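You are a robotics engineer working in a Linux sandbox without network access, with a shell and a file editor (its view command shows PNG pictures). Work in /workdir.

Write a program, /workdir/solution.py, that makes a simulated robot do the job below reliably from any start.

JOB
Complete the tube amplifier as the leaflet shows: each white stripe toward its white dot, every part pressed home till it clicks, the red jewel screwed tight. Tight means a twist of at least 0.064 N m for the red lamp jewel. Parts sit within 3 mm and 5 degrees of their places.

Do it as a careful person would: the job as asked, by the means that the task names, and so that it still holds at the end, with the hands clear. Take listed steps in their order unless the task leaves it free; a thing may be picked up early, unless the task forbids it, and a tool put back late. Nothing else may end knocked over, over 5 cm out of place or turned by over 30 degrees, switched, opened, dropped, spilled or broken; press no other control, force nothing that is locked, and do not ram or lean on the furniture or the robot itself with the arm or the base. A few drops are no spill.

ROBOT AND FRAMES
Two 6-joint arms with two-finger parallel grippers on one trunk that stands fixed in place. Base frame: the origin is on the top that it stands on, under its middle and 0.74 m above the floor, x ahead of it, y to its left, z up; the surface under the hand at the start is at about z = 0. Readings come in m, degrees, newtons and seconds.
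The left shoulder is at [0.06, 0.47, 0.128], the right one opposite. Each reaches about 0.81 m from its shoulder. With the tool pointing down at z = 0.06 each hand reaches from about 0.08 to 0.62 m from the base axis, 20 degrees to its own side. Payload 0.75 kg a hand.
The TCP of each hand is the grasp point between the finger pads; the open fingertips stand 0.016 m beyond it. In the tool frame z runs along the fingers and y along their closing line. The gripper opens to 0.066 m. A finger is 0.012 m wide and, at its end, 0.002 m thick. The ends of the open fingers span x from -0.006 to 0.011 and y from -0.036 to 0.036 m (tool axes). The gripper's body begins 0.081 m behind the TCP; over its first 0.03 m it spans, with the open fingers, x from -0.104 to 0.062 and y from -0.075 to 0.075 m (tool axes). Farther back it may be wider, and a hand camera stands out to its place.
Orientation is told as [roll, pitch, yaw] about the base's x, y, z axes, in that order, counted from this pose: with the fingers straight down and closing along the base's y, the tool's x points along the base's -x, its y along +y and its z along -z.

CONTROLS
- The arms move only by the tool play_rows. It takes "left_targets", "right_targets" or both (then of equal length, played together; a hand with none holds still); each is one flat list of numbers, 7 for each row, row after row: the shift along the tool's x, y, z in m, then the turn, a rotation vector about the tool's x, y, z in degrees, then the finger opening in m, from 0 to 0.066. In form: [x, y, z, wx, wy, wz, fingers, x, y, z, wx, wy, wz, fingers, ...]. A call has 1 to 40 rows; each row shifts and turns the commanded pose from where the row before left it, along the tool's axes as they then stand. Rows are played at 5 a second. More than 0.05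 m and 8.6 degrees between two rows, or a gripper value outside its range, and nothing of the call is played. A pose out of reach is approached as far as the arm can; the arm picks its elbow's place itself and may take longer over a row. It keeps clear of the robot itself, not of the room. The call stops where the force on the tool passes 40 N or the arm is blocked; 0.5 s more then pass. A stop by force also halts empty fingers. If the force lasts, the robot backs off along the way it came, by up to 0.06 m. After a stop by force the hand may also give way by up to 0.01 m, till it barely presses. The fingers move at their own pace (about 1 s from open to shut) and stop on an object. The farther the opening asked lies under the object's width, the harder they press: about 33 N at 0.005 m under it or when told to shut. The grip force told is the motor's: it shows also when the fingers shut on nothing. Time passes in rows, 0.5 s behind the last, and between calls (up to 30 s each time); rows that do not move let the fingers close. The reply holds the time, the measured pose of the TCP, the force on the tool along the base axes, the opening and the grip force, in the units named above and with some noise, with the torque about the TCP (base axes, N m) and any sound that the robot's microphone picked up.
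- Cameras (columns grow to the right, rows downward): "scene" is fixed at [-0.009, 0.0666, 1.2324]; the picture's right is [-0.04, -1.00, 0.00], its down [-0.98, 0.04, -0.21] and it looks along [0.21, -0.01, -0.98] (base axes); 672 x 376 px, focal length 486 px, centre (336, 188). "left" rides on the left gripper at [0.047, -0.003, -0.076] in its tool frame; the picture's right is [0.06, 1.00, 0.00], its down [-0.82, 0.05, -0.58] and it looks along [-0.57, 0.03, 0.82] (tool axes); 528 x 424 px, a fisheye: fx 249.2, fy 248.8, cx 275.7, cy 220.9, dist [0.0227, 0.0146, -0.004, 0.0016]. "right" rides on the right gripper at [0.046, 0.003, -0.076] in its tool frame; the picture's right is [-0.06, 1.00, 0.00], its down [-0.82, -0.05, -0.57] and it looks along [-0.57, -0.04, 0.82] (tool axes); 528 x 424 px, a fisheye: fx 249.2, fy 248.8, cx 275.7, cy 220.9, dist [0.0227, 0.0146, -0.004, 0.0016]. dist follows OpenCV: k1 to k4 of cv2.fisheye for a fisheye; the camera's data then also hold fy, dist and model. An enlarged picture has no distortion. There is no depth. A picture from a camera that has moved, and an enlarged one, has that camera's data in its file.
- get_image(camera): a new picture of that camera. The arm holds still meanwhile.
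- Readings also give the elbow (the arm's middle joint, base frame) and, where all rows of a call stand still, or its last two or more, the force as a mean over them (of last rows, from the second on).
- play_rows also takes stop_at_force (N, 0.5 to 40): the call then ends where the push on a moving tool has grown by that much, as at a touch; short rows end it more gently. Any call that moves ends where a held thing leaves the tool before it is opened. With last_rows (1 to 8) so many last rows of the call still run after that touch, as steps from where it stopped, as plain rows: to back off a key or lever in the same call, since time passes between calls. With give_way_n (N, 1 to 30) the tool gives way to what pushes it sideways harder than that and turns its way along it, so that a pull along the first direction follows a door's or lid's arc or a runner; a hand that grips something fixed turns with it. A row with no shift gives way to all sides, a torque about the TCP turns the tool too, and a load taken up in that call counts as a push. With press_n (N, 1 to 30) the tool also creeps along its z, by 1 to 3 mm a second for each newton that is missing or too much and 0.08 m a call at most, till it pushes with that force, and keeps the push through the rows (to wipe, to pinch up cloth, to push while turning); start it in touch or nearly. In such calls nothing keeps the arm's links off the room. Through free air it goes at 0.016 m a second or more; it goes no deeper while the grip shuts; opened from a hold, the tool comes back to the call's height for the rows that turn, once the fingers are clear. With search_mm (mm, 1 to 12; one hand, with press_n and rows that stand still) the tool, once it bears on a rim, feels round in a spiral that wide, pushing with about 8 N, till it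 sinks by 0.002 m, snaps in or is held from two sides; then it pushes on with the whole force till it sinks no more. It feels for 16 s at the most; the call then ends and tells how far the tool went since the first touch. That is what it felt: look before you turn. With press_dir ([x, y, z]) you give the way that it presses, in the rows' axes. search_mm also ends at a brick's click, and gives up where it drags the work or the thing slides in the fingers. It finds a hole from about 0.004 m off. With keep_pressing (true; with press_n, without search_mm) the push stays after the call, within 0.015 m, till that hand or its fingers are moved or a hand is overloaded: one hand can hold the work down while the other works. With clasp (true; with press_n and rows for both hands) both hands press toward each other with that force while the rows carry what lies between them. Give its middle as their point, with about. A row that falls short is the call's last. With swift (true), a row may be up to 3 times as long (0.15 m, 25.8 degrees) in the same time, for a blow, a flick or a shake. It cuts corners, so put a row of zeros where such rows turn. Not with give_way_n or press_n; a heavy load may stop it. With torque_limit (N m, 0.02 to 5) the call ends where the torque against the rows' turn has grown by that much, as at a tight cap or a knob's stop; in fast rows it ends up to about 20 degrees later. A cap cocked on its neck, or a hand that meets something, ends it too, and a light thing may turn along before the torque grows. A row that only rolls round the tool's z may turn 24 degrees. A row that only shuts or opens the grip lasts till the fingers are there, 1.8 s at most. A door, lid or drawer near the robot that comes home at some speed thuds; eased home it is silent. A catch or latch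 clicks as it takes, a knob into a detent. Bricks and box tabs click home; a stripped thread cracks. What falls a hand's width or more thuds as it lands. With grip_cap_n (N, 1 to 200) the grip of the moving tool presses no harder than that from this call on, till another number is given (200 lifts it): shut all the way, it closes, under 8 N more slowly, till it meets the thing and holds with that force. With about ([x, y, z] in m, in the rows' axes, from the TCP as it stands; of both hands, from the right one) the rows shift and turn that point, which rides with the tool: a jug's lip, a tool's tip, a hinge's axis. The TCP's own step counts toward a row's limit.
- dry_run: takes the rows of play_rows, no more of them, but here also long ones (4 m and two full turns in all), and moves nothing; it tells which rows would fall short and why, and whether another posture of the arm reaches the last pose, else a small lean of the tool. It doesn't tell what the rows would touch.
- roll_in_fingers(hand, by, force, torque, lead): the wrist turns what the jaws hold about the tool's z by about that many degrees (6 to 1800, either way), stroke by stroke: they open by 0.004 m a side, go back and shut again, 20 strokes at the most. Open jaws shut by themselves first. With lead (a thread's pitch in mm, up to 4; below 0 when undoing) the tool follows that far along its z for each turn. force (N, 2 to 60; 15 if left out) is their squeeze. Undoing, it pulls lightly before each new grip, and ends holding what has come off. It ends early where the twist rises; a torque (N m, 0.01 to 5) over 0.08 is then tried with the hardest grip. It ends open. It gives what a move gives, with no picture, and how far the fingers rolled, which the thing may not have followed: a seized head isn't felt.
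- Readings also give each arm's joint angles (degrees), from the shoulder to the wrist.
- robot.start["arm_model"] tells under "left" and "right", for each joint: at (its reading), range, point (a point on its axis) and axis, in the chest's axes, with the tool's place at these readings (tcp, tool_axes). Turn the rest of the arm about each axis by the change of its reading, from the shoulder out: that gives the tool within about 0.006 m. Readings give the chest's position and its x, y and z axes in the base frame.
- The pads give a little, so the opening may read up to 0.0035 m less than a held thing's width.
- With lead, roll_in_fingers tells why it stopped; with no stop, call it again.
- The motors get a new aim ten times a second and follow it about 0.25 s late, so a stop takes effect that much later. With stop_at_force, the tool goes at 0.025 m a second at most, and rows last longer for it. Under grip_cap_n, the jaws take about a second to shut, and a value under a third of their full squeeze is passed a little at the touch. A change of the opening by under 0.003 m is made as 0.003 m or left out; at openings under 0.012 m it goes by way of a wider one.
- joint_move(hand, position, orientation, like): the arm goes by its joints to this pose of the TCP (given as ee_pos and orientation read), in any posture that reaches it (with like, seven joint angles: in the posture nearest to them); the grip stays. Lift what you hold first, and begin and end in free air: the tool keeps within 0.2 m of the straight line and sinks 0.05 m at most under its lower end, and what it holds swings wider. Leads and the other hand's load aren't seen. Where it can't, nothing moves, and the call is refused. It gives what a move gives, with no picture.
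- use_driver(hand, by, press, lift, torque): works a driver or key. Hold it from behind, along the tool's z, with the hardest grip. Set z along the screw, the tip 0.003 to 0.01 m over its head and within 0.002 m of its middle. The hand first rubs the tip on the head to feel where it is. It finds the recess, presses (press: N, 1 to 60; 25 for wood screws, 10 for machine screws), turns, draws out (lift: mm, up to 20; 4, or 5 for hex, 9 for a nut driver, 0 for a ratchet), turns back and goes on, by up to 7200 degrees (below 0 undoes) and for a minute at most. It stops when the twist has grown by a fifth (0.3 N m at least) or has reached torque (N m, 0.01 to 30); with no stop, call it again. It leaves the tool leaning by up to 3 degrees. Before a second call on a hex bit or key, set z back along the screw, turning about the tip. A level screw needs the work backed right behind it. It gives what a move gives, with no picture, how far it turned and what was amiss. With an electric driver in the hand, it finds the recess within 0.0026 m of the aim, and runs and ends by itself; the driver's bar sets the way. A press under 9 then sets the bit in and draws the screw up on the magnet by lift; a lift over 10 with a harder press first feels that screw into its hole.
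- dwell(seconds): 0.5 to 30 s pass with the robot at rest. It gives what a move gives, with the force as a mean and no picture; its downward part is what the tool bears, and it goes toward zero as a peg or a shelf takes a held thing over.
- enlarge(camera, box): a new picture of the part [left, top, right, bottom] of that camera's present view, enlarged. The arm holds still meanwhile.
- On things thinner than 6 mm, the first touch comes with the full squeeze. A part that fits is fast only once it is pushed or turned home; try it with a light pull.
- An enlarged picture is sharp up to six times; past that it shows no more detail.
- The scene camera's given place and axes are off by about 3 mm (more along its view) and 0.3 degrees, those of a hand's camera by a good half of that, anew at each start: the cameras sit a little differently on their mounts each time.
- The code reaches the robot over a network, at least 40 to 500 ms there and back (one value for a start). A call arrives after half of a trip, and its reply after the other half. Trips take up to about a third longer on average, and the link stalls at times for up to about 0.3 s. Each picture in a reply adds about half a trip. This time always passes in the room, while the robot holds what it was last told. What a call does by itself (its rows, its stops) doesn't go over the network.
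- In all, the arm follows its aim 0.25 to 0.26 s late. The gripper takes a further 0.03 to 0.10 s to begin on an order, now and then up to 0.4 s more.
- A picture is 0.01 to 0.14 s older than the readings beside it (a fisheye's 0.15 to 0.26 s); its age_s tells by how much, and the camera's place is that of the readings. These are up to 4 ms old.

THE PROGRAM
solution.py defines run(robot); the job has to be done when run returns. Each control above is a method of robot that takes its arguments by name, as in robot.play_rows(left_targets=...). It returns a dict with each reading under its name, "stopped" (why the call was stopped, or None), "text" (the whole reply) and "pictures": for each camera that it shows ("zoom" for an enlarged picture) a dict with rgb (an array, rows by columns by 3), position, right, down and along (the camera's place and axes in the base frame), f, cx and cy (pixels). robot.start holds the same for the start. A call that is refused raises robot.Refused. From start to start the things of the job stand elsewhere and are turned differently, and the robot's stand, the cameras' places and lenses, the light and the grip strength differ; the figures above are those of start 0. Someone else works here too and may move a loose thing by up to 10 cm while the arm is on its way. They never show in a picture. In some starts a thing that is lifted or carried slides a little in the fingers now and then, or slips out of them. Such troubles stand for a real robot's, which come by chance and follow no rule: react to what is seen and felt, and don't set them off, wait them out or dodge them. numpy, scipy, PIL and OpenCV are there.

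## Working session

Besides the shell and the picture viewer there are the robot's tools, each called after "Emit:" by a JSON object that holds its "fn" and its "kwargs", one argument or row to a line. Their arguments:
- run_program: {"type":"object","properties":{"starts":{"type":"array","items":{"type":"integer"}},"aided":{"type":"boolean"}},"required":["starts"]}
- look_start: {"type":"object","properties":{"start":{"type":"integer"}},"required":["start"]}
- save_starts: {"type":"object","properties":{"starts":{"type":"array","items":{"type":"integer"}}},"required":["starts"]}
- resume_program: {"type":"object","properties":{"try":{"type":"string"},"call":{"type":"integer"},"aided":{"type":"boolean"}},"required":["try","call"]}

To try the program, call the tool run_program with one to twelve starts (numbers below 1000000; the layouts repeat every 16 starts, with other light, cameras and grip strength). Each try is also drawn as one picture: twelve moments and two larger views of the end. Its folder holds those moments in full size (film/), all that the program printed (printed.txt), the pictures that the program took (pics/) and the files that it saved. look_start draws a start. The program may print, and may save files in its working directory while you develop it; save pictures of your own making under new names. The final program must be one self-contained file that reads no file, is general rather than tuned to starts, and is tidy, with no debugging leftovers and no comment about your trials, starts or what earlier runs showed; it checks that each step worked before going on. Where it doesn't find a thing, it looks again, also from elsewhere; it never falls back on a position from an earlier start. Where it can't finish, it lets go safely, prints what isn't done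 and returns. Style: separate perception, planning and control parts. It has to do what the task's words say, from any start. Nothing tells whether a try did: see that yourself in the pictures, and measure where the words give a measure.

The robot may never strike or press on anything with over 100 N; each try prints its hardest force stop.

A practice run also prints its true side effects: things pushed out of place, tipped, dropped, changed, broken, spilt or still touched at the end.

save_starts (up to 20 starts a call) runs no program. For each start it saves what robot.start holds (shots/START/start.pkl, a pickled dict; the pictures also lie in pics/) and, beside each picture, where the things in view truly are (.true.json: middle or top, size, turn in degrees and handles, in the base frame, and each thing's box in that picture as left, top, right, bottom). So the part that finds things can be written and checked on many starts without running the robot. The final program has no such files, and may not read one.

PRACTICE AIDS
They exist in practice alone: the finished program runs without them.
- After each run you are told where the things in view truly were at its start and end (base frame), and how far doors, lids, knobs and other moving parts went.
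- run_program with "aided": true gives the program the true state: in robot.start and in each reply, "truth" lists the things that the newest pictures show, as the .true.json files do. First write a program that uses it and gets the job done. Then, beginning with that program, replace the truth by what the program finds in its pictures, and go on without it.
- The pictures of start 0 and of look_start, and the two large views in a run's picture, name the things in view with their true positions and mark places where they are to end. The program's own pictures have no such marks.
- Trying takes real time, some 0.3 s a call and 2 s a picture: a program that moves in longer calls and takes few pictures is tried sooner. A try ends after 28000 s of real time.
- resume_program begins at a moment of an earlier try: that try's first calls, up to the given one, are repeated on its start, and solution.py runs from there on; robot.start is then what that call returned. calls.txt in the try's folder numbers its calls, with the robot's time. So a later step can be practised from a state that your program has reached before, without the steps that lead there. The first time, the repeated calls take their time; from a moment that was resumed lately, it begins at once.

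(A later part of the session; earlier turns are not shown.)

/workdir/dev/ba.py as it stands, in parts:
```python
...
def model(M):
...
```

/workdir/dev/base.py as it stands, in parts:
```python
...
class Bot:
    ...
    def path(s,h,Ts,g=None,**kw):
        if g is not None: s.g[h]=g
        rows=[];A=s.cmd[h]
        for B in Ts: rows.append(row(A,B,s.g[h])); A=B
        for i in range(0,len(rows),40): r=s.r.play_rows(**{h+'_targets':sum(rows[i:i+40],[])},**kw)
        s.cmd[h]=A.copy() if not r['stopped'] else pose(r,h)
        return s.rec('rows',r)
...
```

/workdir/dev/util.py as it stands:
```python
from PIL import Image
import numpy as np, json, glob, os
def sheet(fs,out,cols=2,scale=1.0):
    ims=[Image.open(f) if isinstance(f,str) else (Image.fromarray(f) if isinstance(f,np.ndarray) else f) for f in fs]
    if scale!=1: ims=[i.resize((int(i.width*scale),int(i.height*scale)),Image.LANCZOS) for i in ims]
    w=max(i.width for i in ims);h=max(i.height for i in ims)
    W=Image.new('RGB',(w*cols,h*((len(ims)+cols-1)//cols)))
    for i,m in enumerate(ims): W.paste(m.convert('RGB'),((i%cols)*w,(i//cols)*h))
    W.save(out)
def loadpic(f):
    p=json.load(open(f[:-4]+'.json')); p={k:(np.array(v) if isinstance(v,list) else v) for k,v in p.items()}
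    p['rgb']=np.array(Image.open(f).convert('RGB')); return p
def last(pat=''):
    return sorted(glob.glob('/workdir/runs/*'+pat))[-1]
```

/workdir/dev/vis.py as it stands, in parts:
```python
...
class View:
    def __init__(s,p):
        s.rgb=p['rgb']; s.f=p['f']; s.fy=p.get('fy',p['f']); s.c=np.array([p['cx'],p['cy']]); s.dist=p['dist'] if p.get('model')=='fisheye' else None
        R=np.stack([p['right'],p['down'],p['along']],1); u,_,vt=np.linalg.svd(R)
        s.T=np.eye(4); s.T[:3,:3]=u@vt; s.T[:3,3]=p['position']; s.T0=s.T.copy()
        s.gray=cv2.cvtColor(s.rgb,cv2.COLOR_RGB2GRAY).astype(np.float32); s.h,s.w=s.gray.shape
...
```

View /workdir/pics/a.png

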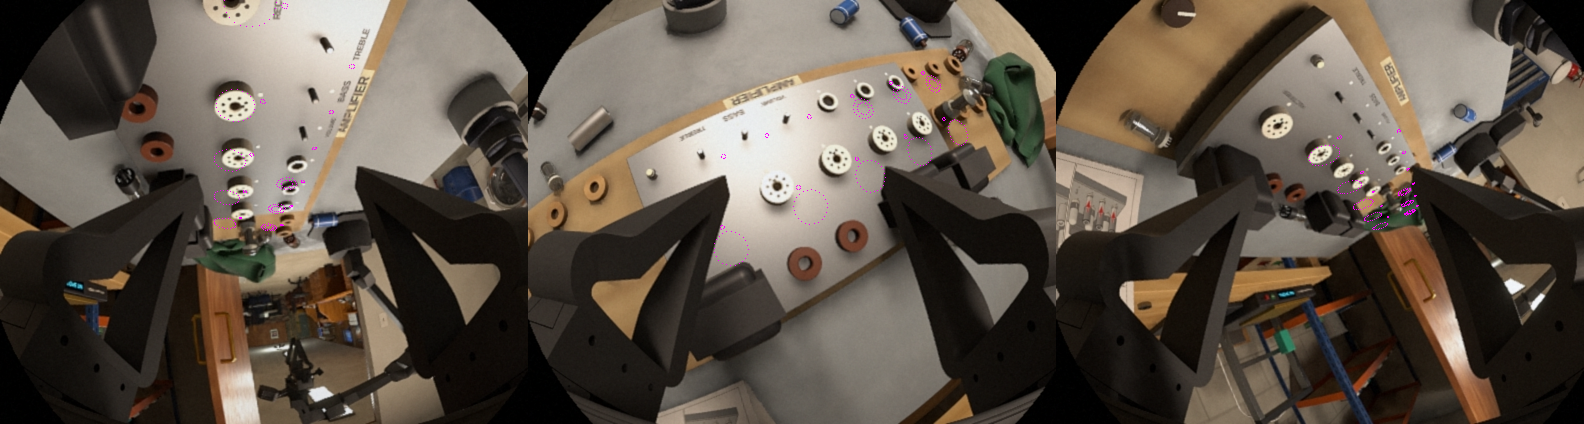

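```bash
mkdir -p /workdir/src; cd /workdir; cat > src/s0_head.py <<'E'
"""Assemble the tube amplifier with two arms.

The file has four parts: the description of the job, perception, planning and control.
Places are given in the chassis frame: its origin is on the table under the middle of the
chassis, x points from the knobs to the transformers, y to the left and z up. Lengths are
in metres, joint angles in degrees and all other angles in radians.
"""
from dataclasses import dataclass, field

import cv2
import numpy as np
from scipy.optimize import least_squares
from scipy.spatial.transform import Rotation

cv2.setNumThreads(1)


class Failed(Exception):
    """A step did not work; the message tells why."""


E
cat > src/s1_geometry.py <<'E'
# ======================================================================================
# Geometry
# ======================================================================================

X_AXIS, Y_AXIS, UP = np.eye(3)
TOOL_DOWN = np.diag([-1.0, 1.0, -1.0])
rad = np.radians


def rot_x(a):
    c, s = np.cos(a), np.sin(a)
    return np.array([[1, 0, 0], [0, c, -s], [0, s, c]])


def rot_y(a):
    c, s = np.cos(a), np.sin(a)
    return np.array([[c, 0, s], [0, 1, 0], [-s, 0, c]])


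def rot_z(a):
    c, s = np.cos(a), np.sin(a)
    return np.array([[c, -s, 0], [s, c, 0], [0, 0, 1]])


def rot(vector):
    return cv2.Rodrigues(np.asarray(vector, float))[0]


def rot_vector(matrix):
    return Rotation.from_matrix(matrix).as_rotvec()


def frame(rotation=np.eye(3), position=(0, 0, 0)):
    pose = np.eye(4)
    pose[:3, :3], pose[:3, 3] = rotation, position
    return pose


def inverse(pose):
    return frame(pose[:3, :3].T, -pose[:3, :3].T @ pose[:3, 3])


def transform(pose, points):
    return np.asarray(points) @ pose[:3, :3].T + pose[:3, 3]


def shifted(pose, shift):
    return frame(pose[:3, :3], pose[:3, 3] + shift)


def nudged(pose, step, about):
    """The pose turned by step[:3] about a point and shifted by step[3:]."""
    turn = rot(step[:3])
    return frame(turn @ pose[:3, :3], turn @ (pose[:3, 3] - about) + about + step[3:])


def unit(vector):
    return vector / (np.linalg.norm(vector, axis=-1, keepdims=True) + 1e-12)


def wrap(angle):
    return (angle + np.pi) % (2 * np.pi) - np.pi


def axes_from(z_axis, x_hint):
    """Right-handed axes with the given z and an x as near to the hint as can be."""
    z = unit(np.asarray(z_axis, float))
    x = x_hint - z * (z @ x_hint)
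    if np.linalg.norm(x) < 1e-6:
        x = np.cross(z, [0.3, 0.5, 0.8])
    x = unit(x)
    return np.stack([x, np.cross(z, x), z], 1)


def pose_gap(a, b):
    """Distance and angle between two poses."""
    return np.linalg.norm(a[:3, 3] - b[:3, 3]), np.linalg.norm(rot_vector(a[:3, :3].T @ b[:3, :3]))


def straight_line(start, end, step, turn_step=rad(6)):
    """Poses from after the start up to the end, evenly spaced."""
    shift, turn = end[:3, 3] - start[:3, 3], rot_vector(start[:3, :3].T @ end[:3, :3])
    count = max(1, int(np.ceil(max(np.linalg.norm(shift) / step, np.linalg.norm(turn) / turn_step))))
    return [frame(start[:3, :3] @ rot(turn * f), start[:3, 3] + shift * f)
            for f in np.arange(1, count + 1) / count]


def circle(centre, radius, count):
    """Points of a level circle with their outward normals."""
    angles = np.arange(count) * 2 * np.pi / count
    normals = np.stack([np.cos(angles), np.sin(angles), np.zeros(count)], 1)
    return np.asarray(centre) + radius * normals, normals


E
cat > src/s3_kinematics.py <<'E'
# ======================================================================================
# The arms: kinematics and calibration
# ======================================================================================

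SIDES = {"left": -1.0, "right": 1.0}
UPPER_ARM = np.array([0.06, 0.0, 0.3])
FOREARM, HAND_LENGTH = 0.3, 0.2
JOINT_LOW = np.array([-175.0, -104, 2, -175, -105, -175])
JOINT_HIGH = np.array([175.0, 70, 178, 175, 126, 175])
WIDE_OPEN = 0.066


class Kinematics:
    """One arm's nominal kinematics in the robot's base frame, and its errors.

    The errors are fitted to camera poses that were measured against the chassis. They are:
    six joint offsets, three joint compliances, the shift and the lean of the arm's foot in
    the chassis frame, and the shift and the turn of the camera on its mount.
    """

    SPREAD = np.r_[20.0, [2.5] * 5, 0.05, 0.15, 0.3, 0.3, 0.3, 0.003, [rad(0.15)] * 2,
                   [0.002] * 3, [rad(0.2)] * 3]

    def __init__(self, name, shoulder, mount, chassis_guess):
        self.side, self.shoulder, self.mount = SIDES[name], np.asarray(shoulder, float), mount
        self.prior = np.zeros(len(self.SPREAD))
        self.prior[9:11] = -np.asarray(chassis_guess)
        self.sightings = []
        self._set_errors(self.prior.copy())

    def _set_errors(self, errors):
        self.errors = errors
        lean = rot([errors[12], errors[13], 0])
        self.foot = frame(lean, self.shoulder - lean @ self.shoulder + errors[9:12])
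        self.mount_error = frame(rot(errors[17:20]), errors[14:17])

    def chain(self, joints):
        """The elbow's and the wrist's place and the tool's pose, by the nominal model."""
        q, s = rad(joints), self.side
        turn = rot_z(s * q[0]) @ rot_y(q[1])
        elbow = self.shoulder + turn @ UPPER_ARM
        turn = turn @ rot_y(q[2])
        wrist = elbow + FOREARM * turn[:, 2]
        turn = turn @ rot_z(s * q[3]) @ rot_y(q[4]) @ rot_z(s * q[5])
        return elbow, wrist, frame(turn, wrist + HAND_LENGTH * turn[:, 2])

    def forward(self, joints):
        return self.chain(joints)[2]

    def backward(self, pose):
        """Joint angles for a nominal tool pose (elbow up, wrist bent down), or None."""
        wrist = pose[:3, 3] - HAND_LENGTH * pose[:3, 2] - self.shoulder
        heading, out = np.arctan2(wrist[1], wrist[0]), np.hypot(wrist[0], wrist[1])
        upper, crank = np.linalg.norm(UPPER_ARM), np.arctan2(UPPER_ARM[0], UPPER_ARM[2])
        cosine = (wrist @ wrist - upper ** 2 - FOREARM ** 2) / (2 * upper * FOREARM)
        if abs(cosine) > 1:
            return None
        bend = np.arccos(cosine)
        rise = np.arctan2(out, wrist[2]) - np.arctan2(FOREARM * np.sin(bend), upper + FOREARM * cosine)
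        rest = (rot_z(heading) @ rot_y(rise + bend)).T @ pose[:3, :3]
        return np.degrees([self.side * heading, rise - crank, bend + crank,
                           self.side * np.arctan2(rest[1, 2], rest[0, 2]),
                           np.arccos(np.clip(rest[2, 2], -1, 1)),
                           self.side * np.arctan2(rest[2, 1], -rest[2, 0])])

    @staticmethod
    def gravity_torques(joints):
        """What the arm's own weight puts on each joint, in N m."""
        _, lift, elbow, roll, pitch, _ = rad(joints)
        fore, hand = lift + elbow, 0.71
        on_pitch = hand * (np.sin(fore) * np.cos(pitch) + np.cos(fore) * np.cos(roll) * np.sin(pitch))
        on_elbow = 5.6 * np.sin(fore) + on_pitch
        on_roll = -hand * np.sin(fore) * np.sin(roll) * np.sin(pitch)
        on_lift = on_elbow + 29.4 * (UPPER_ARM[0] * np.cos(lift) + UPPER_ARM[2] * np.sin(lift))
        on_pitch = hand * (np.sin(fore) * np.cos(roll) * np.cos(pitch) + np.cos(fore) * np.sin(pitch))
        return np.array([0, on_lift, on_elbow, on_roll, on_pitch, 0])

    def joint_errors(self, joints):
        give = np.zeros(6)
        give[[1, 2, 4]] = self.errors[6:9]
        return self.errors[:6] + give * self.gravity_torques(joints)

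    def true_chain(self, joints):
        """Like chain, but where the links truly are in the chassis frame."""
        elbow, wrist, tool = self.chain(joints + self.joint_errors(joints))
        return transform(self.foot, elbow), transform(self.foot, wrist), self.foot @ tool

    def true_pose(self, joints):
        return self.true_chain(joints)[2]

    def correction(self, joints):
        """What turns a pose that was read at these joint angles into the true one."""
        return self.true_pose(joints) @ inverse(self.forward(joints))

    def joints_for(self, pose):
        """The joint readings at which the tool truly has this pose, or None."""
        true = self.backward(inverse(self.foot) @ pose)
        return None if true is None else true - self.joint_errors(true - self.errors[:6])

    def camera_pose(self, joints, read_pose):
        return self.correction(joints) @ read_pose @ self.mount_error

    def camera_in_tool(self):
        return self.mount @ self.mount_error

    def learn(self, joints, read_pose, seen_pose, weights):
        """Add one measured camera pose and fit the errors anew. Returns its misfit."""
        self.sightings.append((joints, read_pose, seen_pose, weights))

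        def misfits(errors):
            self._set_errors(errors)
            gaps = []
            for q, read, seen, weight in self.sightings:
                gap = self.camera_pose(q, read) @ inverse(seen)
                gaps.append(weight @ np.r_[rot_vector(gap[:3, :3]), transform(gap, DECK_MIDDLE) - DECK_MIDDLE])
            return np.concatenate(gaps + [(errors - self.prior) / self.SPREAD])

        fit = least_squares(misfits, self.errors, x_scale=self.SPREAD, max_nfev=12, ftol=1e-4)
        return np.linalg.norm(misfits(fit.x)[:-len(self.SPREAD)][-6:])


E
cat > src/s2_job.py <<'E'
# ======================================================================================
# The job: the chassis and the parts
# ======================================================================================

BOARD_TOP, DECK = 0.009, 0.057
DECK_MIDDLE = np.array([0.0, 0.0, DECK])
OCTAL_SOCKETS = [(-0.004, y) for y in (0.143, 0.077, 0.011, -0.055, -0.136)]
NOVAL_SOCKETS = [(-0.069, y) for y in (0.149, 0.095, 0.041)]
KNOB_SHAFTS = [(-0.066, y) for y in (-0.013, -0.059, -0.105)]
OCTAL_TOP, NOVAL_TOP = DECK + 0.0127, DECK + 0.007
WHITE_DOTS = ([(-0.025, y) for _, y in OCTAL_SOCKETS] + [(-0.088, y) for _, y in NOVAL_SOCKETS]
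              + [(-0.084, y) for _, y in KNOB_SHAFTS])


E
cat > src/s4_view.py <<'E'
# ======================================================================================
# Perception: pictures
# ======================================================================================

def sample(image, pixels):
    """The image's values at an array of sub-pixel places."""
    flat = pixels.reshape(-1, 2).astype(np.float32)
    width = min(len(flat), 4096)
    grid = np.concatenate([flat, np.zeros((-len(flat) % width, 2), np.float32)]).reshape(-1, width, 2)
    values = cv2.remap(image, grid, None, cv2.INTER_LINEAR, borderMode=cv2.BORDER_REPLICATE)
    return values.reshape(-1, *image.shape[2:])[:len(flat)].reshape(*pixels.shape[:-1], *image.shape[2:])


def picture_pose(picture):
    u, _, vt = np.linalg.svd(np.stack([picture["right"], picture["down"], picture["along"]], 1))
    return frame(u @ vt, picture["position"])


class View:
    """A picture with its lens and the camera's pose in the chassis frame."""

    def __init__(self, picture, pose):
        self.rgb = np.ascontiguousarray(picture["rgb"])
        self.focal = np.array([picture["f"], picture.get("fy", picture["f"])], float)
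        self.centre = np.array([picture["cx"], picture["cy"]]) - 0.5
        self.fisheye = picture["dist"] if picture.get("model") == "fisheye" else None
        self.pose, self.read_pose = pose, picture_pose(picture)
        self.size = np.array(self.rgb.shape[1::-1])

    @property
    def eye(self):
        return self.pose[:3, 3]

    def gray(self):
        return cv2.cvtColor(self.rgb, cv2.COLOR_RGB2GRAY).astype(np.float32)

    def _bent(self, angle):
        k, square = self.fisheye, angle * angle
        return 1 + square * (k[0] + square * (k[1] + square * (k[2] + square * k[3])))

    def project(self, points, pose=None):
        pose = self.pose if pose is None else pose
        local = (np.asarray(points) - pose[:3, 3]) @ pose[:3, :3]
        if self.fisheye is None:
            return local[..., :2] / np.maximum(local[..., 2:], 1e-4) * self.focal + self.centre
        out = np.hypot(local[..., :1], local[..., 1:2]) + 1e-12
        angle = np.arctan2(out, local[..., 2:])
        return local[..., :2] * (angle * self._bent(angle) / out) * self.focal + self.centre

    def rays(self, pixels):
        flat = (np.asarray(pixels, float) - self.centre) / self.focal
        if self.fisheye is None:
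            local = np.concatenate([flat, np.ones_like(flat[..., :1])], -1)
        else:
            angle = out = np.linalg.norm(flat, axis=-1, keepdims=True) + 1e-12
            for _ in range(8):
                angle = out / self._bent(angle)
            local = np.concatenate([flat * np.sin(angle) / out, np.cos(angle)], -1)
        return unit(local @ self.pose[:3, :3].T)

    def on_level(self, pixels, height):
        rays = self.rays(pixels)
        return self.eye + rays * (height - self.eye[2]) / np.minimum(rays[..., 2:], -1e-3)

    def shows(self, pixels, margin=3):
        return np.all((pixels > margin) & (pixels < self.size - 1 - margin), -1)

    def edge_normals(self, points, tangents, outward):
        """Where edge points fall in the picture, and the edges' outward normals there."""
        pixels = self.project(points)
        along = self.project(points + 1e-4 * tangents) - pixels
        normals = unit(np.stack([along[:, 1], -along[:, 0]], 1))
        facing = np.sum(normals * (self.project(points + 1e-4 * outward) - pixels), 1, keepdims=True)
        return pixels, normals * np.where(facing < 0, -1, 1)


def peak_offsets(strength, offsets, reach):
    """For each row of strengths: the refined offset and the height of its best peak."""
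    best = np.clip(np.argmax(strength * np.exp(-0.5 * (offsets / reach) ** 2), 1), 2, len(offsets) - 3)
    rows = np.arange(len(best))
    before, top, after = (strength[rows, best + k] for k in (-2, 0, 2))
    shift = 0.5 * (before - after) / np.minimum(before - 2 * top + after, -1e-3)
    return offsets[best] + np.clip(shift, -1, 1) * (offsets[2] - offsets[0]), top


# ======================================================================================
# Perception: the chassis
# ======================================================================================

def chassis_marks():
    """Edge points on the chassis with normals that point from bright to dark."""
    rings = [((*p, OCTAL_TOP), 0.0155, 24, 1) for p in OCTAL_SOCKETS]
    rings += [((*p, NOVAL_TOP), 0.011, 20, 1) for p in NOVAL_SOCKETS]
    rings += [((*p, NOVAL_TOP), 0.0065, 14, -1) for p in NOVAL_SOCKETS]
    rings += [((*p, DECK), 0.002, 8, 1) for p in WHITE_DOTS]
    drawn = [(*circle(centre, radius, count), sign) for centre, radius, count, sign in rings]
    return np.concatenate([p for p, _, _ in drawn]), np.concatenate([n * sign for _, n, sign in drawn])


MARKS, MARK_NORMALS = chassis_marks()
MARK_TANGENTS = np.cross(MARK_NORMALS, UP)


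def search_chassis(view, reach, turns):
    """Camera poses at which the chassis marks match the picture roughly, the best first."""
    blurred = cv2.GaussianBlur(np.log(view.gray() + 10), (0, 0), 2.0)
    slope = np.stack([cv2.Sobel(blurred, -1, 1, 0), cv2.Sobel(blurred, -1, 0, 1)], -1)
    slope /= np.linalg.norm(slope, axis=-1, keepdims=True) + 0.15
    xs, ys = (np.arange(-r, r + 1e-6, 0.004) for r in reach)
    shifts = np.stack([*np.meshgrid(xs, ys), np.zeros((len(ys), len(xs)))], -1).reshape(-1, 3)
    found = []
    for turn in turns:
        pose = nudged(view.pose, np.r_[0, 0, turn, 0, 0, 0], view.eye)
        scores = []
        for chunk in np.array_split(shifts, len(shifts) // 1500 + 1):
            points = MARKS[::3] + chunk[:, None]
            pixels = view.project(points, pose)
            normals = unit(view.project(points + 1e-4 * MARK_NORMALS[::3], pose) - pixels)
            scores.append(np.sum(-np.sum(sample(slope, pixels) * normals, -1) * view.shows(pixels), 1))
        scores = np.concatenate(scores)
        for _ in range(2):
            best = np.argmax(scores)
            found.append((scores[best], shifted(pose, -shifts[best])))
            scores[np.linalg.norm(shifts - shifts[best], axis=1) < 0.02] = -np.inf
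    return [pose for _, pose in sorted(found, key=lambda item: -item[0])]


def fit_chassis(view, pose, reaches=(6, 4, 2.5, 1.5)):
    """Refine a camera pose on the marks. Returns it, its weights and the count of marks met."""
    gray, seen = view.gray(), View.__new__(View)
    seen.__dict__.update(view.__dict__, pose=pose)
    spread = np.r_[[0.05] * 3, [0.01] * 3]
    for reach in reaches:
        pixels, normals = seen.edge_normals(MARKS, MARK_TANGENTS, MARK_NORMALS)
        offsets = np.arange(-reach - 1, reach + 1.01, 0.5)
        profile = sample(gray, pixels[:, None] + normals[:, None] * offsets[:, None])
        gaps, strength = peak_offsets(profile[:, :-4] - profile[:, 4:], offsets[2:-2], reach)
        usable = seen.shows(pixels) & (strength > 12)
        slopes = np.stack([np.sum((seen.project(MARKS, nudged(seen.pose, 1e-5 * e, DECK_MIDDLE)) - pixels)
                                  * normals, 1) * 1e5 for e in np.eye(6)], 1)
        step = np.zeros(6)
        for scale in (reach, reach / 2, reach / 4, reach / 4):
            weight = usable / (1 + ((slopes @ step - gaps) / scale) ** 2)
            information = slopes.T @ (slopes * weight[:, None]) + np.diag(spread ** -2.0)
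            step = np.linalg.solve(information, slopes.T @ (weight * gaps))
        seen.pose = nudged(seen.pose, step, DECK_MIDDLE)
    met = int(np.sum(usable & (np.abs(slopes @ step - gaps) < 0.4)))
    floor = np.diag(np.r_[[rad(0.04)] * 3, [0.00012] * 3] ** 2)
    weights = np.linalg.cholesky(np.linalg.inv(0.25 * np.linalg.inv(information) + floor)).T
    return seen.pose, weights, met


E
cat > src/s7_arm.py <<'E'
# ======================================================================================
# Control: one arm
# ======================================================================================

SAG_PER_NM = np.array([0, 0.105, 0.1, 0.7, 0.5, 0])
FRICTION_LAG = np.array([0.27, 0.65, 0.45, 0.25, 0.3, 0.35])
CHASSIS_GUESS = (0.35, 0.03)


class Arm:
    """Moves one arm to true poses in spite of its sag, friction and joint errors."""

    def __init__(self, robot, name):
        self.robot, self.name, self.reading = robot, name, robot.start
        shoulder = np.add(robot.start["arm_model"][name]["point"][1], robot.start["chest position"])
        mount = inverse(self.read_pose()) @ picture_pose(robot.start["pictures"][name])
        self.kin = Kinematics(name, shoulder, mount, CHASSIS_GUESS)
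        self.command = self.kin.forward(self.joints() - self.sag(self.joints()))
        self.opening = WIDE_OPEN

    def value(self, key):
        return self.reading[f"{self.name}_{key}"]

    def read_pose(self):
        turn = Rotation.from_euler("xyz", self.value("orientation"), degrees=True).as_matrix()
        return frame(turn @ TOOL_DOWN, self.value("ee_pos"))

    def joints(self):
        return np.delete(self.value("joint angles"), 2)

    def pose(self):
        return self.kin.correction(self.joints()) @ self.read_pose()

    def sag(self, joints):
        return SAG_PER_NM * self.kin.gravity_torques(joints)

    def play(self, commands, **options):
        """Play commanded poses as rows. Returns why the robot stopped, or None."""
        for first in range(0, len(commands), 40):
            rows = []
            for command in commands[first:first + 40]:
                step = inverse(self.command) @ command
                rows += [*step[:3, 3], *np.degrees(rot_vector(step[:3, :3])), self.opening]
                self.command = command
            self.reading = self.robot.play_rows(**{self.name + "_targets": [float(v) for v in rows]}, **options)
            if self.reading["stopped"]:
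                self.command = self.kin.forward(self.joints() - self.sag(self.joints()))
                return self.reading["stopped"]
        return None

    def commands_through(self, waypoints, step=0.045):
        """Commanded poses that lead through commanded joint angles, linear in the joints."""
        here, commands = self.kin.backward(self.command), []
        for goal in waypoints:
            count = 1
            while True:
                poses = [self.kin.forward(here + (goal - here) * i / count) for i in range(count + 1)]
                gaps = np.array([pose_gap(a, b) for a, b in zip(poses, poses[1:])])
                excess = max(gaps[:, 0].max() / step, gaps[:, 1].max() / rad(8.3),
                             np.abs(goal - here).max() / count / 20)
                if excess <= 1:
                    break
                count = max(count + 1, int(count * excess))
            commands += poses[1:]
            here = goal
        return commands

    def follow(self, waypoints, step=0.045, **options):
        """Go through joint readings, leading each joint by its sag and friction."""
        aims, before = [], self.joints()
        for joints in waypoints:
            aims.append(joints - self.sag(joints) + FRICTION_LAG * np.clip((joints - before) / 0.2, -1, 1))
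            before = joints
        return self.play(self.commands_through(aims, step), **options)

    def anchor(self):
        """Make the commanded pose known exactly again."""
        joints = self.joints() - self.sag(self.joints())
        command = self.kin.forward(joints)
        angles = Rotation.from_matrix(command[:3, :3] @ TOOL_DOWN).as_euler("xyz", degrees=True)
        self.reading = self.robot.joint_move(hand=self.name, position=command[:3, 3].tolist(),
                                             orientation=angles.tolist(), like=np.insert(joints, 2, 0).tolist())
        self.command = command

    def picture(self, box=None):
        if box is None:
            picture = self.robot.get_image(camera=self.name)["pictures"][self.name]
        else:
            picture = self.robot.enlarge(camera=self.name, box=[int(v) for v in box])["pictures"]["zoom"]
        return View(picture, self.kin.camera_pose(self.joints(), picture_pose(picture)))


E
cat > dev/build.py <<'E'
import glob,sys,os
src=''.join(open(f).read() for f in sorted(glob.glob('/workdir/src/s*.py')))
if len(sys.argv)>1 and sys.argv[1]!='final':
    src+='\n\n'+open('/workdir/dev/devtools.py').read()+'\n\n'+open(sys.argv[1]).read()
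open('/workdir/solution.py','w').write(src.rstrip()+'\n')
open('/workdir/dev/lib.py','w').write(''.join(open(f).read() for f in sorted(glob.glob('/workdir/src/s*.py')))+'\n\n'+open('/workdir/dev/devtools.py').read())
compile(src,'solution.py','exec')
E
cat > dev/devtools.py <<'E'
import pickle, time, os, sys
np.set_printoptions(precision=4, suppress=True, linewidth=200)
def dump(name, obj):
    pickle.dump(obj, open(name + '.pkl', 'wb'))
def vstate(v):
    return dict(v.__dict__)
def vload(d):
    v = View.__new__(View); v.__dict__.update(d); return v
E
cat > dev/e1.py <<'E'
def calibrate(arm):
    s=arm.kin.side
    def goto(T):
        q=arm.kin.joints_for(T)
        assert q is not None and np.all(q>JOINT_LOW) and np.all(q<JOINT_HIGH),(q,T)
        arm.follow([q]); arm.play([arm.command])
    goto(frame(TOOL_DOWN,[-0.08,-s*0.16,0.27]))
    v=arm.picture(); t0=time.process_time()
    fits=[fit_chassis(v,p) for p in search_chassis(v,(0.1,0.22),rad(np.arange(-16,17,4)))[:6]]
    print([f[2] for f in fits],time.process_time()-t0)
    p,w,m=max(fits,key=lambda f:f[2]); print('mis',arm.kin.learn(arm.joints(),v.read_pose,p,w))
    for yaw,tilt,lean,dist,ty in ((0,-15,0,.24,.08),(50,-10,0,.22,.1),(100,-25,10,.24,.03),(-40,-10,25,.24,.1),(40,-35,-25,.26,.08),(0,15,0,.22,.12),(90,-55,0,.27,.0)):
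        R=rot_z(rad(s*yaw))@rot_y(rad(tilt))@rot_x(rad(s*lean))@TOOL_DOWN
        tgt=np.array([-0.03,-s*ty,DECK]); T=frame(R,tgt-R@[-0.3,0,0.95]*dist-R@[0.047,0,-0.076])
        try: goto(T)
        except AssertionError as e: print('skip',yaw,tilt,e); continue
        v=arm.picture(); t0=time.process_time()
        fits=[fit_chassis(v,p) for p in [v.pose]+search_chassis(v,(0.016,0.016),rad([-3,0,3]))[:2]]
        p,w,m=max(fits,key=lambda f:f[2]); g=p@inverse(v.pose)
        print(arm.joints(),T[2,3].round(3),[f[2] for f in fits],'pred err',(transform(g,DECK_MIDDLE)-DECK_MIDDLE)*1000,np.degrees(rot_vector(g[:3,:3])),'mis %.1f'%arm.kin.learn(arm.joints(),v.read_pose,p,w),'%.2f'%(time.process_time()-t0))
    print(arm.kin.errors)
def run(robot):
    arms={n:Arm(robot,n) for n in SIDES}
    for a in arms.values():
        a.anchor(); a.follow([np.array([0,-19,91,0,109,0.])])
    V=[]
    for a in arms.values():
        calibrate(a); s=a.kin.side
        for x,y in ((-0.2,0.1),(-0.2,0.27),(-0.15,0.45),(0.0,0.45),(0,0.28),(0.12,0.42),(0.12,0.25),(0.12,0.1)):
            for tilt in (0,-10,-20,-30,-40):
                R=rot_z(rad(s*(40 if y<0.3 else 0)))@rot_y(rad(tilt))@TOOL_DOWN
                T=frame(R,np.array([x,-s*y,0])-R@[0.04,0,1]*0.33-R@[0.047,0,-0.076]); q=a.kin.joints_for(T)
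                if q is not None and q[2]>25 and q[4]<122: break
            else: print('no view',x,y); continue
            a.follow([q]); a.play([a.command])
            V.append(vstate(a.picture())); V.append(vstate(a.picture([176,0,376,200])))
        # small-step behaviour
        rng=np.random.default_rng(0); L=[]
        T=frame(rot_z(rad(s*50))@rot_y(rad(-15))@TOOL_DOWN,[-0.03,-s*0.08,0.2]); a.follow([a.kin.joints_for(T)])
        for i in range(30):
            G=nudged(T,np.r_[rng.normal(size=3)*0.01,rng.normal(size=3)*0.002],T[:3,3]) if i%3==0 else G
            a.follow([a.kin.joints_for(G)]); P=a.pose()
            L.append((a.kin.backward(a.command),a.kin.backward(a.read_pose()),a.joints(),a.kin.joints_for(G),(P[:3,3]-G[:3,3])*1000,np.degrees(pose_gap(P,G)[1])))
        dump('steps_'+a.name,L)
        a.follow([np.array([0,-19,91,0,109,0.])])
    dump('views',V); dump('kin',{n:a.kin.errors for n,a in arms.items()})
E
python3 dev/build.py dev/e1.py
```

```text
(no output)
```

Emit:
{"fn": "run_program", "kwargs": {
  "starts": [4,3]
}}

```text
start 4: the program ran to its end; ended at 183 s after 177 calls; force stops 0; side effects: none; picture: runs/007_start4/film.png
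truly, at the start (base frame, m): amplifier chassis middle [0.347, 0.13, 0.069], turned -90.0 degrees; small tube middle [0.197, 0.127, 0.019], turned 25.0 degrees; small tube middle [0.208, -0.343, 0.01], turned 7.0 degrees; small tube middle [0.466, -0.254, 0.019], turned 142.0 degrees; blue capacitor middle [0.231, 0.346, 0.025], turned 73.0 degrees; blue capacitor middle [0.459, 0.453, 0.025], turned 100.0 degrees; brown rectifier tube middle [0.517, 0.292, 0.017], turned -137.0 degrees; black power tube middle [0.335, 0.375, 0.058], turned -113.0 degrees; black power tube middle [0.527, 0.37, 0.015], turned -31.0 degrees; black power tube middle [0.409, 0.444, 0.024], turned 18.0 degrees; black power tube middle [0.56, 0.193, 0.015], turned -84.0 degrees; tube shield middle [0.155, -0.131, 0.013], turned 76.0 degrees; tube shield middle [0.3, -0.185, 0.04], turned -78.0 degrees; tube shield middle [0.319, -0.244, 0.022], turned -87.0 degrees; pointer knob middle [0.384, -0.135, 0.019], turned -61.0 degrees; pointer knob middle [0.152, -0.291, 0.01], turned 70.0 degrees
truly, at the end (base frame, m): amplifier chassis middle [0.347, 0.13, 0.069], turned -90.0 degrees; small tube middle [0.197, 0.127, 0.019], turned 25.0 degrees; small tube middle [0.208, -0.343, 0.01], turned 7.0 degrees; small tube middle [0.466, -0.254, 0.019], turned 142.0 degrees; blue capacitor middle [0.231, 0.346, 0.025], turned 73.0 degrees; blue capacitor middle [0.459, 0.453, 0.025], turned 100.0 degrees; brown rectifier tube middle [0.517, 0.292, 0.017], turned -137.0 degrees; black power tube middle [0.335, 0.375, 0.058], turned -113.0 degrees; black power tube middle [0.527, 0.37, 0.015], turned -31.0 degrees; black power tube middle [0.409, 0.444, 0.024], turned 18.0 degrees; black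 power tube middle [0.56, 0.193, 0.015], turned -84.0 degrees; tube shield middle [0.155, -0.131, 0.013], turned 76.0 degrees; tube shield middle [0.3, -0.185, 0.04], turned -78.0 degrees; tube shield middle [0.319, -0.244, 0.022], turned -87.0 degrees; pointer knob middle [0.384, -0.135, 0.019], turned -61.0 degrees; pointer knob middle [0.152, -0.291, 0.01], turned 70.0 degrees
[299, 300, 65, 71, 47, 68] 1.036482008
mis 0.05998561198929461
[ 59.6 -11.8 109.6 -12.   74.7  60.3] 0.197 [284, 284, 285] pred err [ 2.5087 -0.5614  0.4661] [-0.3916  0.054   0.2714] mis 0.5 0.05
[ 40.2 -15.  114.6   2.5  70.5 -11.9] 0.185 [250, 250, 249] pred err [2.1137 0.8903 1.188 ] [ 0.0862 -0.0003  0.1453] mis 1.7 0.07
[ 23.6   5.5  96.2  27.6  84.5 -84.8] 0.182 [231, 231, 230] pred err [-0.3712  0.2725  0.4854] [ 0.2262 -0.0428  0.057 ] mis 0.8 0.08
[ 59.1 -29.1 129.3 -14.7  56.9 100.7] 0.188 [275, 275, 275] pred err [0.0785 0.0472 0.2155] [-0.0913  0.0251 -0.0211] mis 0.4 0.07
[ 91.3 -18.2 131.5 -43.7  74.2  72.9] 0.166 [191, 191, 189] pred err [ 0.1899 -0.3669  1.0122] [-0.0895 -0.2449 -0.0528] mis 1.0 0.08
[33.5  6.7 90.1  9.3 96.2 31.2] 0.19 [247, 247, 246] pred err [-0.177  -0.0329 -0.0222] [-0.1811  0.0601 -0.0319] mis 1.6 0.09
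[   2.    -7.1  135.4   62.7   68.  -124.1] 0.133 [179, 179, 177] pred err [-0.9108 -0.2252 -0.3327] [-0.0629  0.0744  0.0395] mis 1.3 0.15
[ 0.2038  0.7607 -0.84   -0.5102 -0.2477  2.1257  0.015   0.0133 -0.0832 -0.3507 -0.129  -0.0012 -0.     -0.0072 -0.0003 -0.0009  0.0013 -0.0004  0.003   0.0019]
[63, 39, 124, 51, 124, 67] 1.22004006
mis 0.14648395578452766
[ 76.9  42.6  32.2 -19.2 101.1  71.8] 0.197 [238, 238, 238] pred err [-2.7504  0.5958  1.1815] [ 0.5599 -0.3339 -0.0392] mis 0.8 0.05
[66.4 26.6 62.1 -6.7 81.9 14.9] 0.185 [135, 134, 135] pred err [-2.9306  0.6258 -0.2017] [0.2079 0.25   0.074 ] mis 0.9 0.12
[ 51.4  40.4  42.1  21.1  88.5 -50.6] 0.182 [146, 146, 144] pred err [ 1.6134  0.0007 -1.8308] [ 0.0948 -0.5723 -0.4321] mis 1.3 0.08
[ 78.3  18.6  77.2 -25.2  67.  119.8] 0.188 [197, 197, 196] pred err [-0.56   -0.215   0.3819] [0.067  0.3365 0.1776] mis 1.7 0.07
[ 92.4  31.3  66.9 -46.4  84.8  63.9] 0.166 [86, 86, 88] pred err [-0.4572  0.4481 -0.2575] [0.071  0.2805 0.1646] mis 1.4 0.13
skip 0 15 (None, array([[-0.9659,  0.    , -0.2588, -0.0139],
       [ 0.    ,  1.    ,  0.    , -0.12  ],
       [ 0.2588,  0.    , -0.9659,  0.1904],
       [ 0.    ,  0.    ,  0.    ,  1.    ]]))
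[ 47.7  12.2 110.8  70.3  35.4 -99.8] 0.133 [122, 122, 124] pred err [-0.2079  0.5712  0.253 ] [0.2258 0.0098 0.1031] mis 1.4 0.10
[-1.2298  0.0738  0.0215  3.7797  0.1025  0.2928 -0.0124 -0.0818  0.056  -0.3487 -0.1324  0.0007  0.0017  0.0074  0.0021  0.0014  0.0018  0.0008  0.0013  0.0005]

start 3: the program ran to its end; ended at 202 s after 180 calls; force stops 0; side effects: none; picture: runs/007_start3/film.png
truly, at the start (base frame, m): amplifier chassis middle [0.347, -0.07, 0.069], turned -90.0 degrees; small tube middle [0.165, -0.194, 0.01], turned 64.0 degrees; small tube middle [0.457, -0.434, 0.019], turned -95.0 degrees; small tube middle [0.209, -0.533, 0.01], turned 43.0 degrees; blue capacitor middle [0.197, 0.17, 0.025], turned 57.0 degrees; blue capacitor middle [0.245, 0.245, 0.045], turned -97.0 degrees; brown rectifier tube middle [0.142, 0.307, 0.017], turned -140.0 degrees; black power tube middle [0.335, 0.175, 0.058], turned -113.0 degrees; black power tube middle [0.4, 0.324, 0.024], turned -91.0 degrees; black power tube middle [0.313, 0.279, 0.025], turned -137.0 degrees; black power tube middle [0.228, 0.433, 0.015], turned -104.0 degrees; tube shield middle [0.179, -0.042, 0.019], turned 82.0 degrees; tube shield middle [0.3, -0.385, 0.04], turned -78.0 degrees; tube shield middle [0.276, -0.432, 0.022], turned 154.0 degrees; pointer knob middle [0.127, -0.268, 0.01], turned -34.0 degrees; pointer knob middle [0.581, -0.145, 0.01], turned -45.0 degrees
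truly, at the end (base frame, m): amplifier chassis middle [0.347, -0.07, 0.069], turned -90.0 degrees; small tube middle [0.165, -0.194, 0.01], turned 64.0 degrees; small tube middle [0.457, -0.434, 0.019], turned -95.0 degrees; small tube middle [0.209, -0.533, 0.01], turned 43.0 degrees; blue capacitor middle [0.197, 0.17, 0.025], turned 57.0 degrees; blue capacitor middle [0.245, 0.245, 0.045], turned -97.0 degrees; brown rectifier tube middle [0.142, 0.307, 0.017], turned -140.0 degrees; black power tube middle [0.335, 0.175, 0.058], turned -113.0 degrees; black power tube middle [0.4, 0.324, 0.024], turned -91.0 degrees; black power tube middle [0.313, 0.279, 0.025], turned -137.0 degrees; black power tube middle [0.228, 0.433, 0.015], turned -104.0 degrees; tube shield middle [0.179, -0.042, 0.019], turned 82.0 degrees; tube shield middle [0.3, -0.385, 0.04], turned -78.0 degrees; tube shield middle [0.276, -0.432, 0.022], turned 154.0 degrees; pointer knob middle [0.127, -0.268, 0.01], turned -34.0 degrees; pointer knob middle [0.581, -0.145, 0.01], turned -45.0 degrees
[227, 60, 230, 60, 227, 59] 1.066690195
mis 0.11639398677021674
[ 72.6  24.2  62.9 -12.7  89.9  72.2] 0.197 [235, 235, 239] pred err [-2.9895 -1.1101  1.0433] [-0.3053 -0.068  -0.0378] mis 0.5 0.05
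[60.2 15.4 78.1  0.  78.7 10.5] 0.185 [231, 231, 231] pred err [-0.4425 -1.4775  0.3949] [-0.0722 -0.023   0.0507] mis 0.6 0.05
[ 44.2  29.7  59.8  28.3  87.2 -59.1] 0.182 [216, 216, 215] pred err [ 0.4841  0.1866 -0.8941] [ 0.3116 -0.3964 -0.0059] mis 1.7 0.09
[ 73.6   7.2  92.5 -19.2  64.1 118.1] 0.188 [232, 232, 231] pred err [ 0.0362 -0.0207 -0.5882] [0.1399 0.1309 0.0849] mis 1.6 0.07
[ 89.9  18.3  86.9 -41.5  81.1  68.3] 0.166 [155, 155, 155] pred err [0.4652 0.0937 0.2596] [0.1048 0.1108 0.0328] mis 1.8 0.08
[ 50.5  42.6  32.3  14.9 116.3  55.1] 0.19 [238, 238, 238] pred err [-0.0445  0.4903 -0.0934] [-0.061  -0.1046 -0.072 ] mis 1.6 0.09
[  37.4    5.9  119.1   76.5   43.8 -106. ] 0.133 [138, 139, 137] pred err [-0.6206  0.2107 -1.0488] [ 0.0337  0.0089 -0.027 ] mis 1.1 0.11
[ 0.6577 -0.1659 -0.0607 -2.1605 -2.2089  0.6983  0.0125 -0.0291 -0.0893 -0.3553  0.0695 -0.0009  0.0025  0.004   0.0005  0.0012  0.0014  0.0015  0.0007  0.0003]
[288, 288, 64, 286, 28, 67] 1.0847765839999997
mis 0.05789194091541235
[ 65.2  -2.4  99.5 -12.6  76.5  67.4] 0.197 [253, 253, 253] pred err [ 0.0325 -1.3038 -0.8169] [ 0.0674  0.0179 -0.1003] mis 0.7 0.07
[ 48.2  -7.  106.2   1.7  70.3  -2.6] 0.185 [153, 153, 155] pred err [ 2.0792 -0.8372  0.9807] [-0.1792 -0.28   -0.0696] mis 1.2 0.06
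[ 31.   10.9  88.4  28.3  83.5 -76.2] 0.182 [145, 145, 146] pred err [-0.5784 -0.9088  0.8595] [-0.5006  0.4552  0.1504] mis 2.1 0.12
[ 66.2 -18.5 120.  -17.4  57.3 110.4] 0.188 [197, 197, 196] pred err [0.1612 0.235  0.6046] [0.094  0.0858 0.0841] mis 1.0 0.07
[ 91.8  -7.  119.9 -43.4  74.5  75. ] 0.166 [93, 93, 93] pred err [-0.6617 -0.284   0.3847] [0.2179 0.3328 0.1632] mis 2.4 0.10
[39.9 13.2 81.  11.3 97.4 39.2] 0.19 [237, 237, 233] pred err [ 0.2951 -0.1554 -0.0745] [-0.0039 -0.172  -0.0863] mis 1.6 0.12
[  14.3   -5.8  133.3   68.9   59.7 -118.4] 0.133 [115, 115, 114] pred err [-0.3161 -0.0907 -0.3222] [0.0037 0.285  0.1058] mis 1.1 0.18
[ 0.4462  0.0064  0.5115 -0.8798 -0.8775  1.0319  0.0099  0.0669 -0.0584 -0.3451  0.0713  0.0017 -0.0042 -0.0067 -0.0003  0.0002 -0.001  -0.0017 -0.0011 -0.0006]
```

```bash
cd /workdir; sed -i 's/\[rad(0.15)\] \* 2,/[rad(0.4)] * 2,/' src/s3_kinematics.py; python3 - <<'E'
import sys; sys.path.insert(0,'dev')
from lib import *; from util import *
np.set_printoptions(precision=2,suppress=True,linewidth=220,formatter={'float':lambda x:'%5.2f'%x})
L=pickle.load(open('runs/007_start4/steps_left.pkl','rb'))
prev=L[0][1]
for c,r,j,g,e,a in L[:18]:
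    print('dq',r-prev,'read-cmd+sag',r-c-SAG_PER_NM*Kinematics.gravity_torques(r),'err',e,'%.2f'%a); prev=r
for f in glob.glob('runs/007*/steps*'):
    L=pickle.load(open(f,'rb')); E=np.array([l[4] for l in L]); print(f,[np.sqrt((E[k::3]**2).mean(0)) for k in range(3)])
V=[vload(d) for d in pickle.load(open('runs/007_start4/views.pkl','rb'))]
sheet([v.rgb for v in V[1:16:2]],'pics/a.png',4,0.75)
print([ (v.focal[0],v.rgb.shape) for v in V[1:2]])
E
```

```text
dq [ 0.00  0.00  0.00  0.00  0.00  0.00] read-cmd+sag [-0.42  0.08 -0.38 -0.15  0.07 -0.46] err [ 0.76  1.22  0.91] 0.26
dq [-0.03  0.04  0.02  0.49  0.01 -0.02] read-cmd+sag [-0.44 -0.53  0.06  0.22 -0.08 -0.48] err [-0.24  0.22  0.58] 0.35
dq [ 0.03  0.07 -0.05 -0.40  0.23  0.28] read-cmd+sag [-0.41 -0.13  0.01  0.20  0.15 -0.13] err [ 0.15  1.33  0.19] 0.30
dq [ 0.26  0.70 -0.65  0.19  1.19 -0.69] read-cmd+sag [-0.43 -0.28  0.13 -0.03  0.08  0.31] err [ 0.89  0.20 -0.76] 0.45
dq [ 0.06 -0.39  0.16 -0.32 -0.42  0.08] read-cmd+sag [-0.24  0.64 -0.61 -0.23  0.26 -0.08] err [ 1.57  0.48  1.08] 0.34
dq [ 0.04 -0.08  0.12  0.15 -0.02  0.18] read-cmd+sag [-0.20  0.38 -0.49 -0.33 -0.04  0.11] err [ 0.68  0.28  0.89] 0.33
dq [-0.77 -1.13  1.58  1.59 -2.43 -1.87] read-cmd+sag [ 0.28  0.44 -0.49 -0.21  0.24  0.17] err [-0.08 -0.22  1.69] 0.37
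dq [-0.01  0.29  0.13 -0.02  0.18  0.09] read-cmd+sag [ 0.04 -0.39 -0.14  0.12  0.05 -0.43] err [-0.56  0.38 -1.16] 0.30
dq [-0.05 -0.34 -0.04  0.08 -0.32  0.12] read-cmd+sag [-0.01  0.40 -0.18  0.08  0.10 -0.14] err [ 0.11 -0.11  1.59] 0.44
dq [ 0.06  1.99 -2.26 -1.24  2.61  1.07] read-cmd+sag [ 0.05 -0.43  0.41 -0.00 -0.12 -0.14] err [ 0.36  0.61 -1.39] 0.44
dq [-0.02 -0.19  0.02  0.34 -0.09 -0.04] read-cmd+sag [ 0.03  0.68 -0.29 -0.15  0.39  0.39] err [-0.36 -0.07 -0.19] 0.25
dq [-0.01 -0.11 -0.03 -0.02 -0.36 -0.39] read-cmd+sag [ 0.02  0.39 -0.32  0.16  0.02  0.00] err [ 0.63 -0.78  1.03] 0.45
dq [ 0.72 -0.88  0.96 -0.79 -0.29  0.89] read-cmd+sag [-0.37  0.46 -0.44  0.25  0.01 -0.23] err [ 0.80  0.14  1.38] 0.46
dq [ 0.02  0.08 -0.03 -0.07  0.55 -0.05] read-cmd+sag [-0.33 -0.39 -0.30 -0.09  0.11  0.02] err [-0.31  1.36  0.55] 0.24
dq [-0.02  0.01  0.05  0.24 -0.53 -0.30] read-cmd+sag [-0.21 -0.05 -0.25  0.16  0.09 -0.11] err [ 0.39 -0.25  0.66] 0.33
dq [-0.81 -0.43  0.52  0.81 -1.08 -0.61] read-cmd+sag [ 0.25  0.44 -0.37 -0.13  0.01  0.22] err [ 0.08 -0.44  1.13] 0.43
dq [ 0.00  0.03 -0.01 -0.38  0.43  0.06] read-cmd+sag [ 0.00 -0.36 -0.14 -0.11 -0.07 -0.25] err [-0.11  1.36  0.54] 0.30
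dq [-0.00 -0.00  0.02  0.26 -0.28  0.28] read-cmd+sag [-0.00 -0.36  0.10 -0.25  0.09  0.03] err [-0.01  0.17  0.73] 0.32
runs/007_start3/steps_right.pkl [array([ 0.95,  1.22,  1.60]), array([ 0.74,  1.05,  1.33]), array([ 0.79,  0.91,  1.40])]
runs/007_start3/steps_left.pkl [array([ 1.17,  1.01,  1.61]), array([ 0.85,  1.06,  1.52]), array([ 0.87,  0.68,  1.12])]
runs/007_start4/steps_right.pkl [array([ 1.21,  1.22,  1.75]), array([ 1.18,  0.82,  1.91]), array([ 1.19,  0.79,  1.83])]
runs/007_start4/steps_left.pkl [array([ 0.71,  0.59,  1.19]), array([ 0.66,  0.97,  0.81]), array([ 0.67,  0.69,  0.95])]
[(np.float64(447.6), (528, 528, 3))]
```

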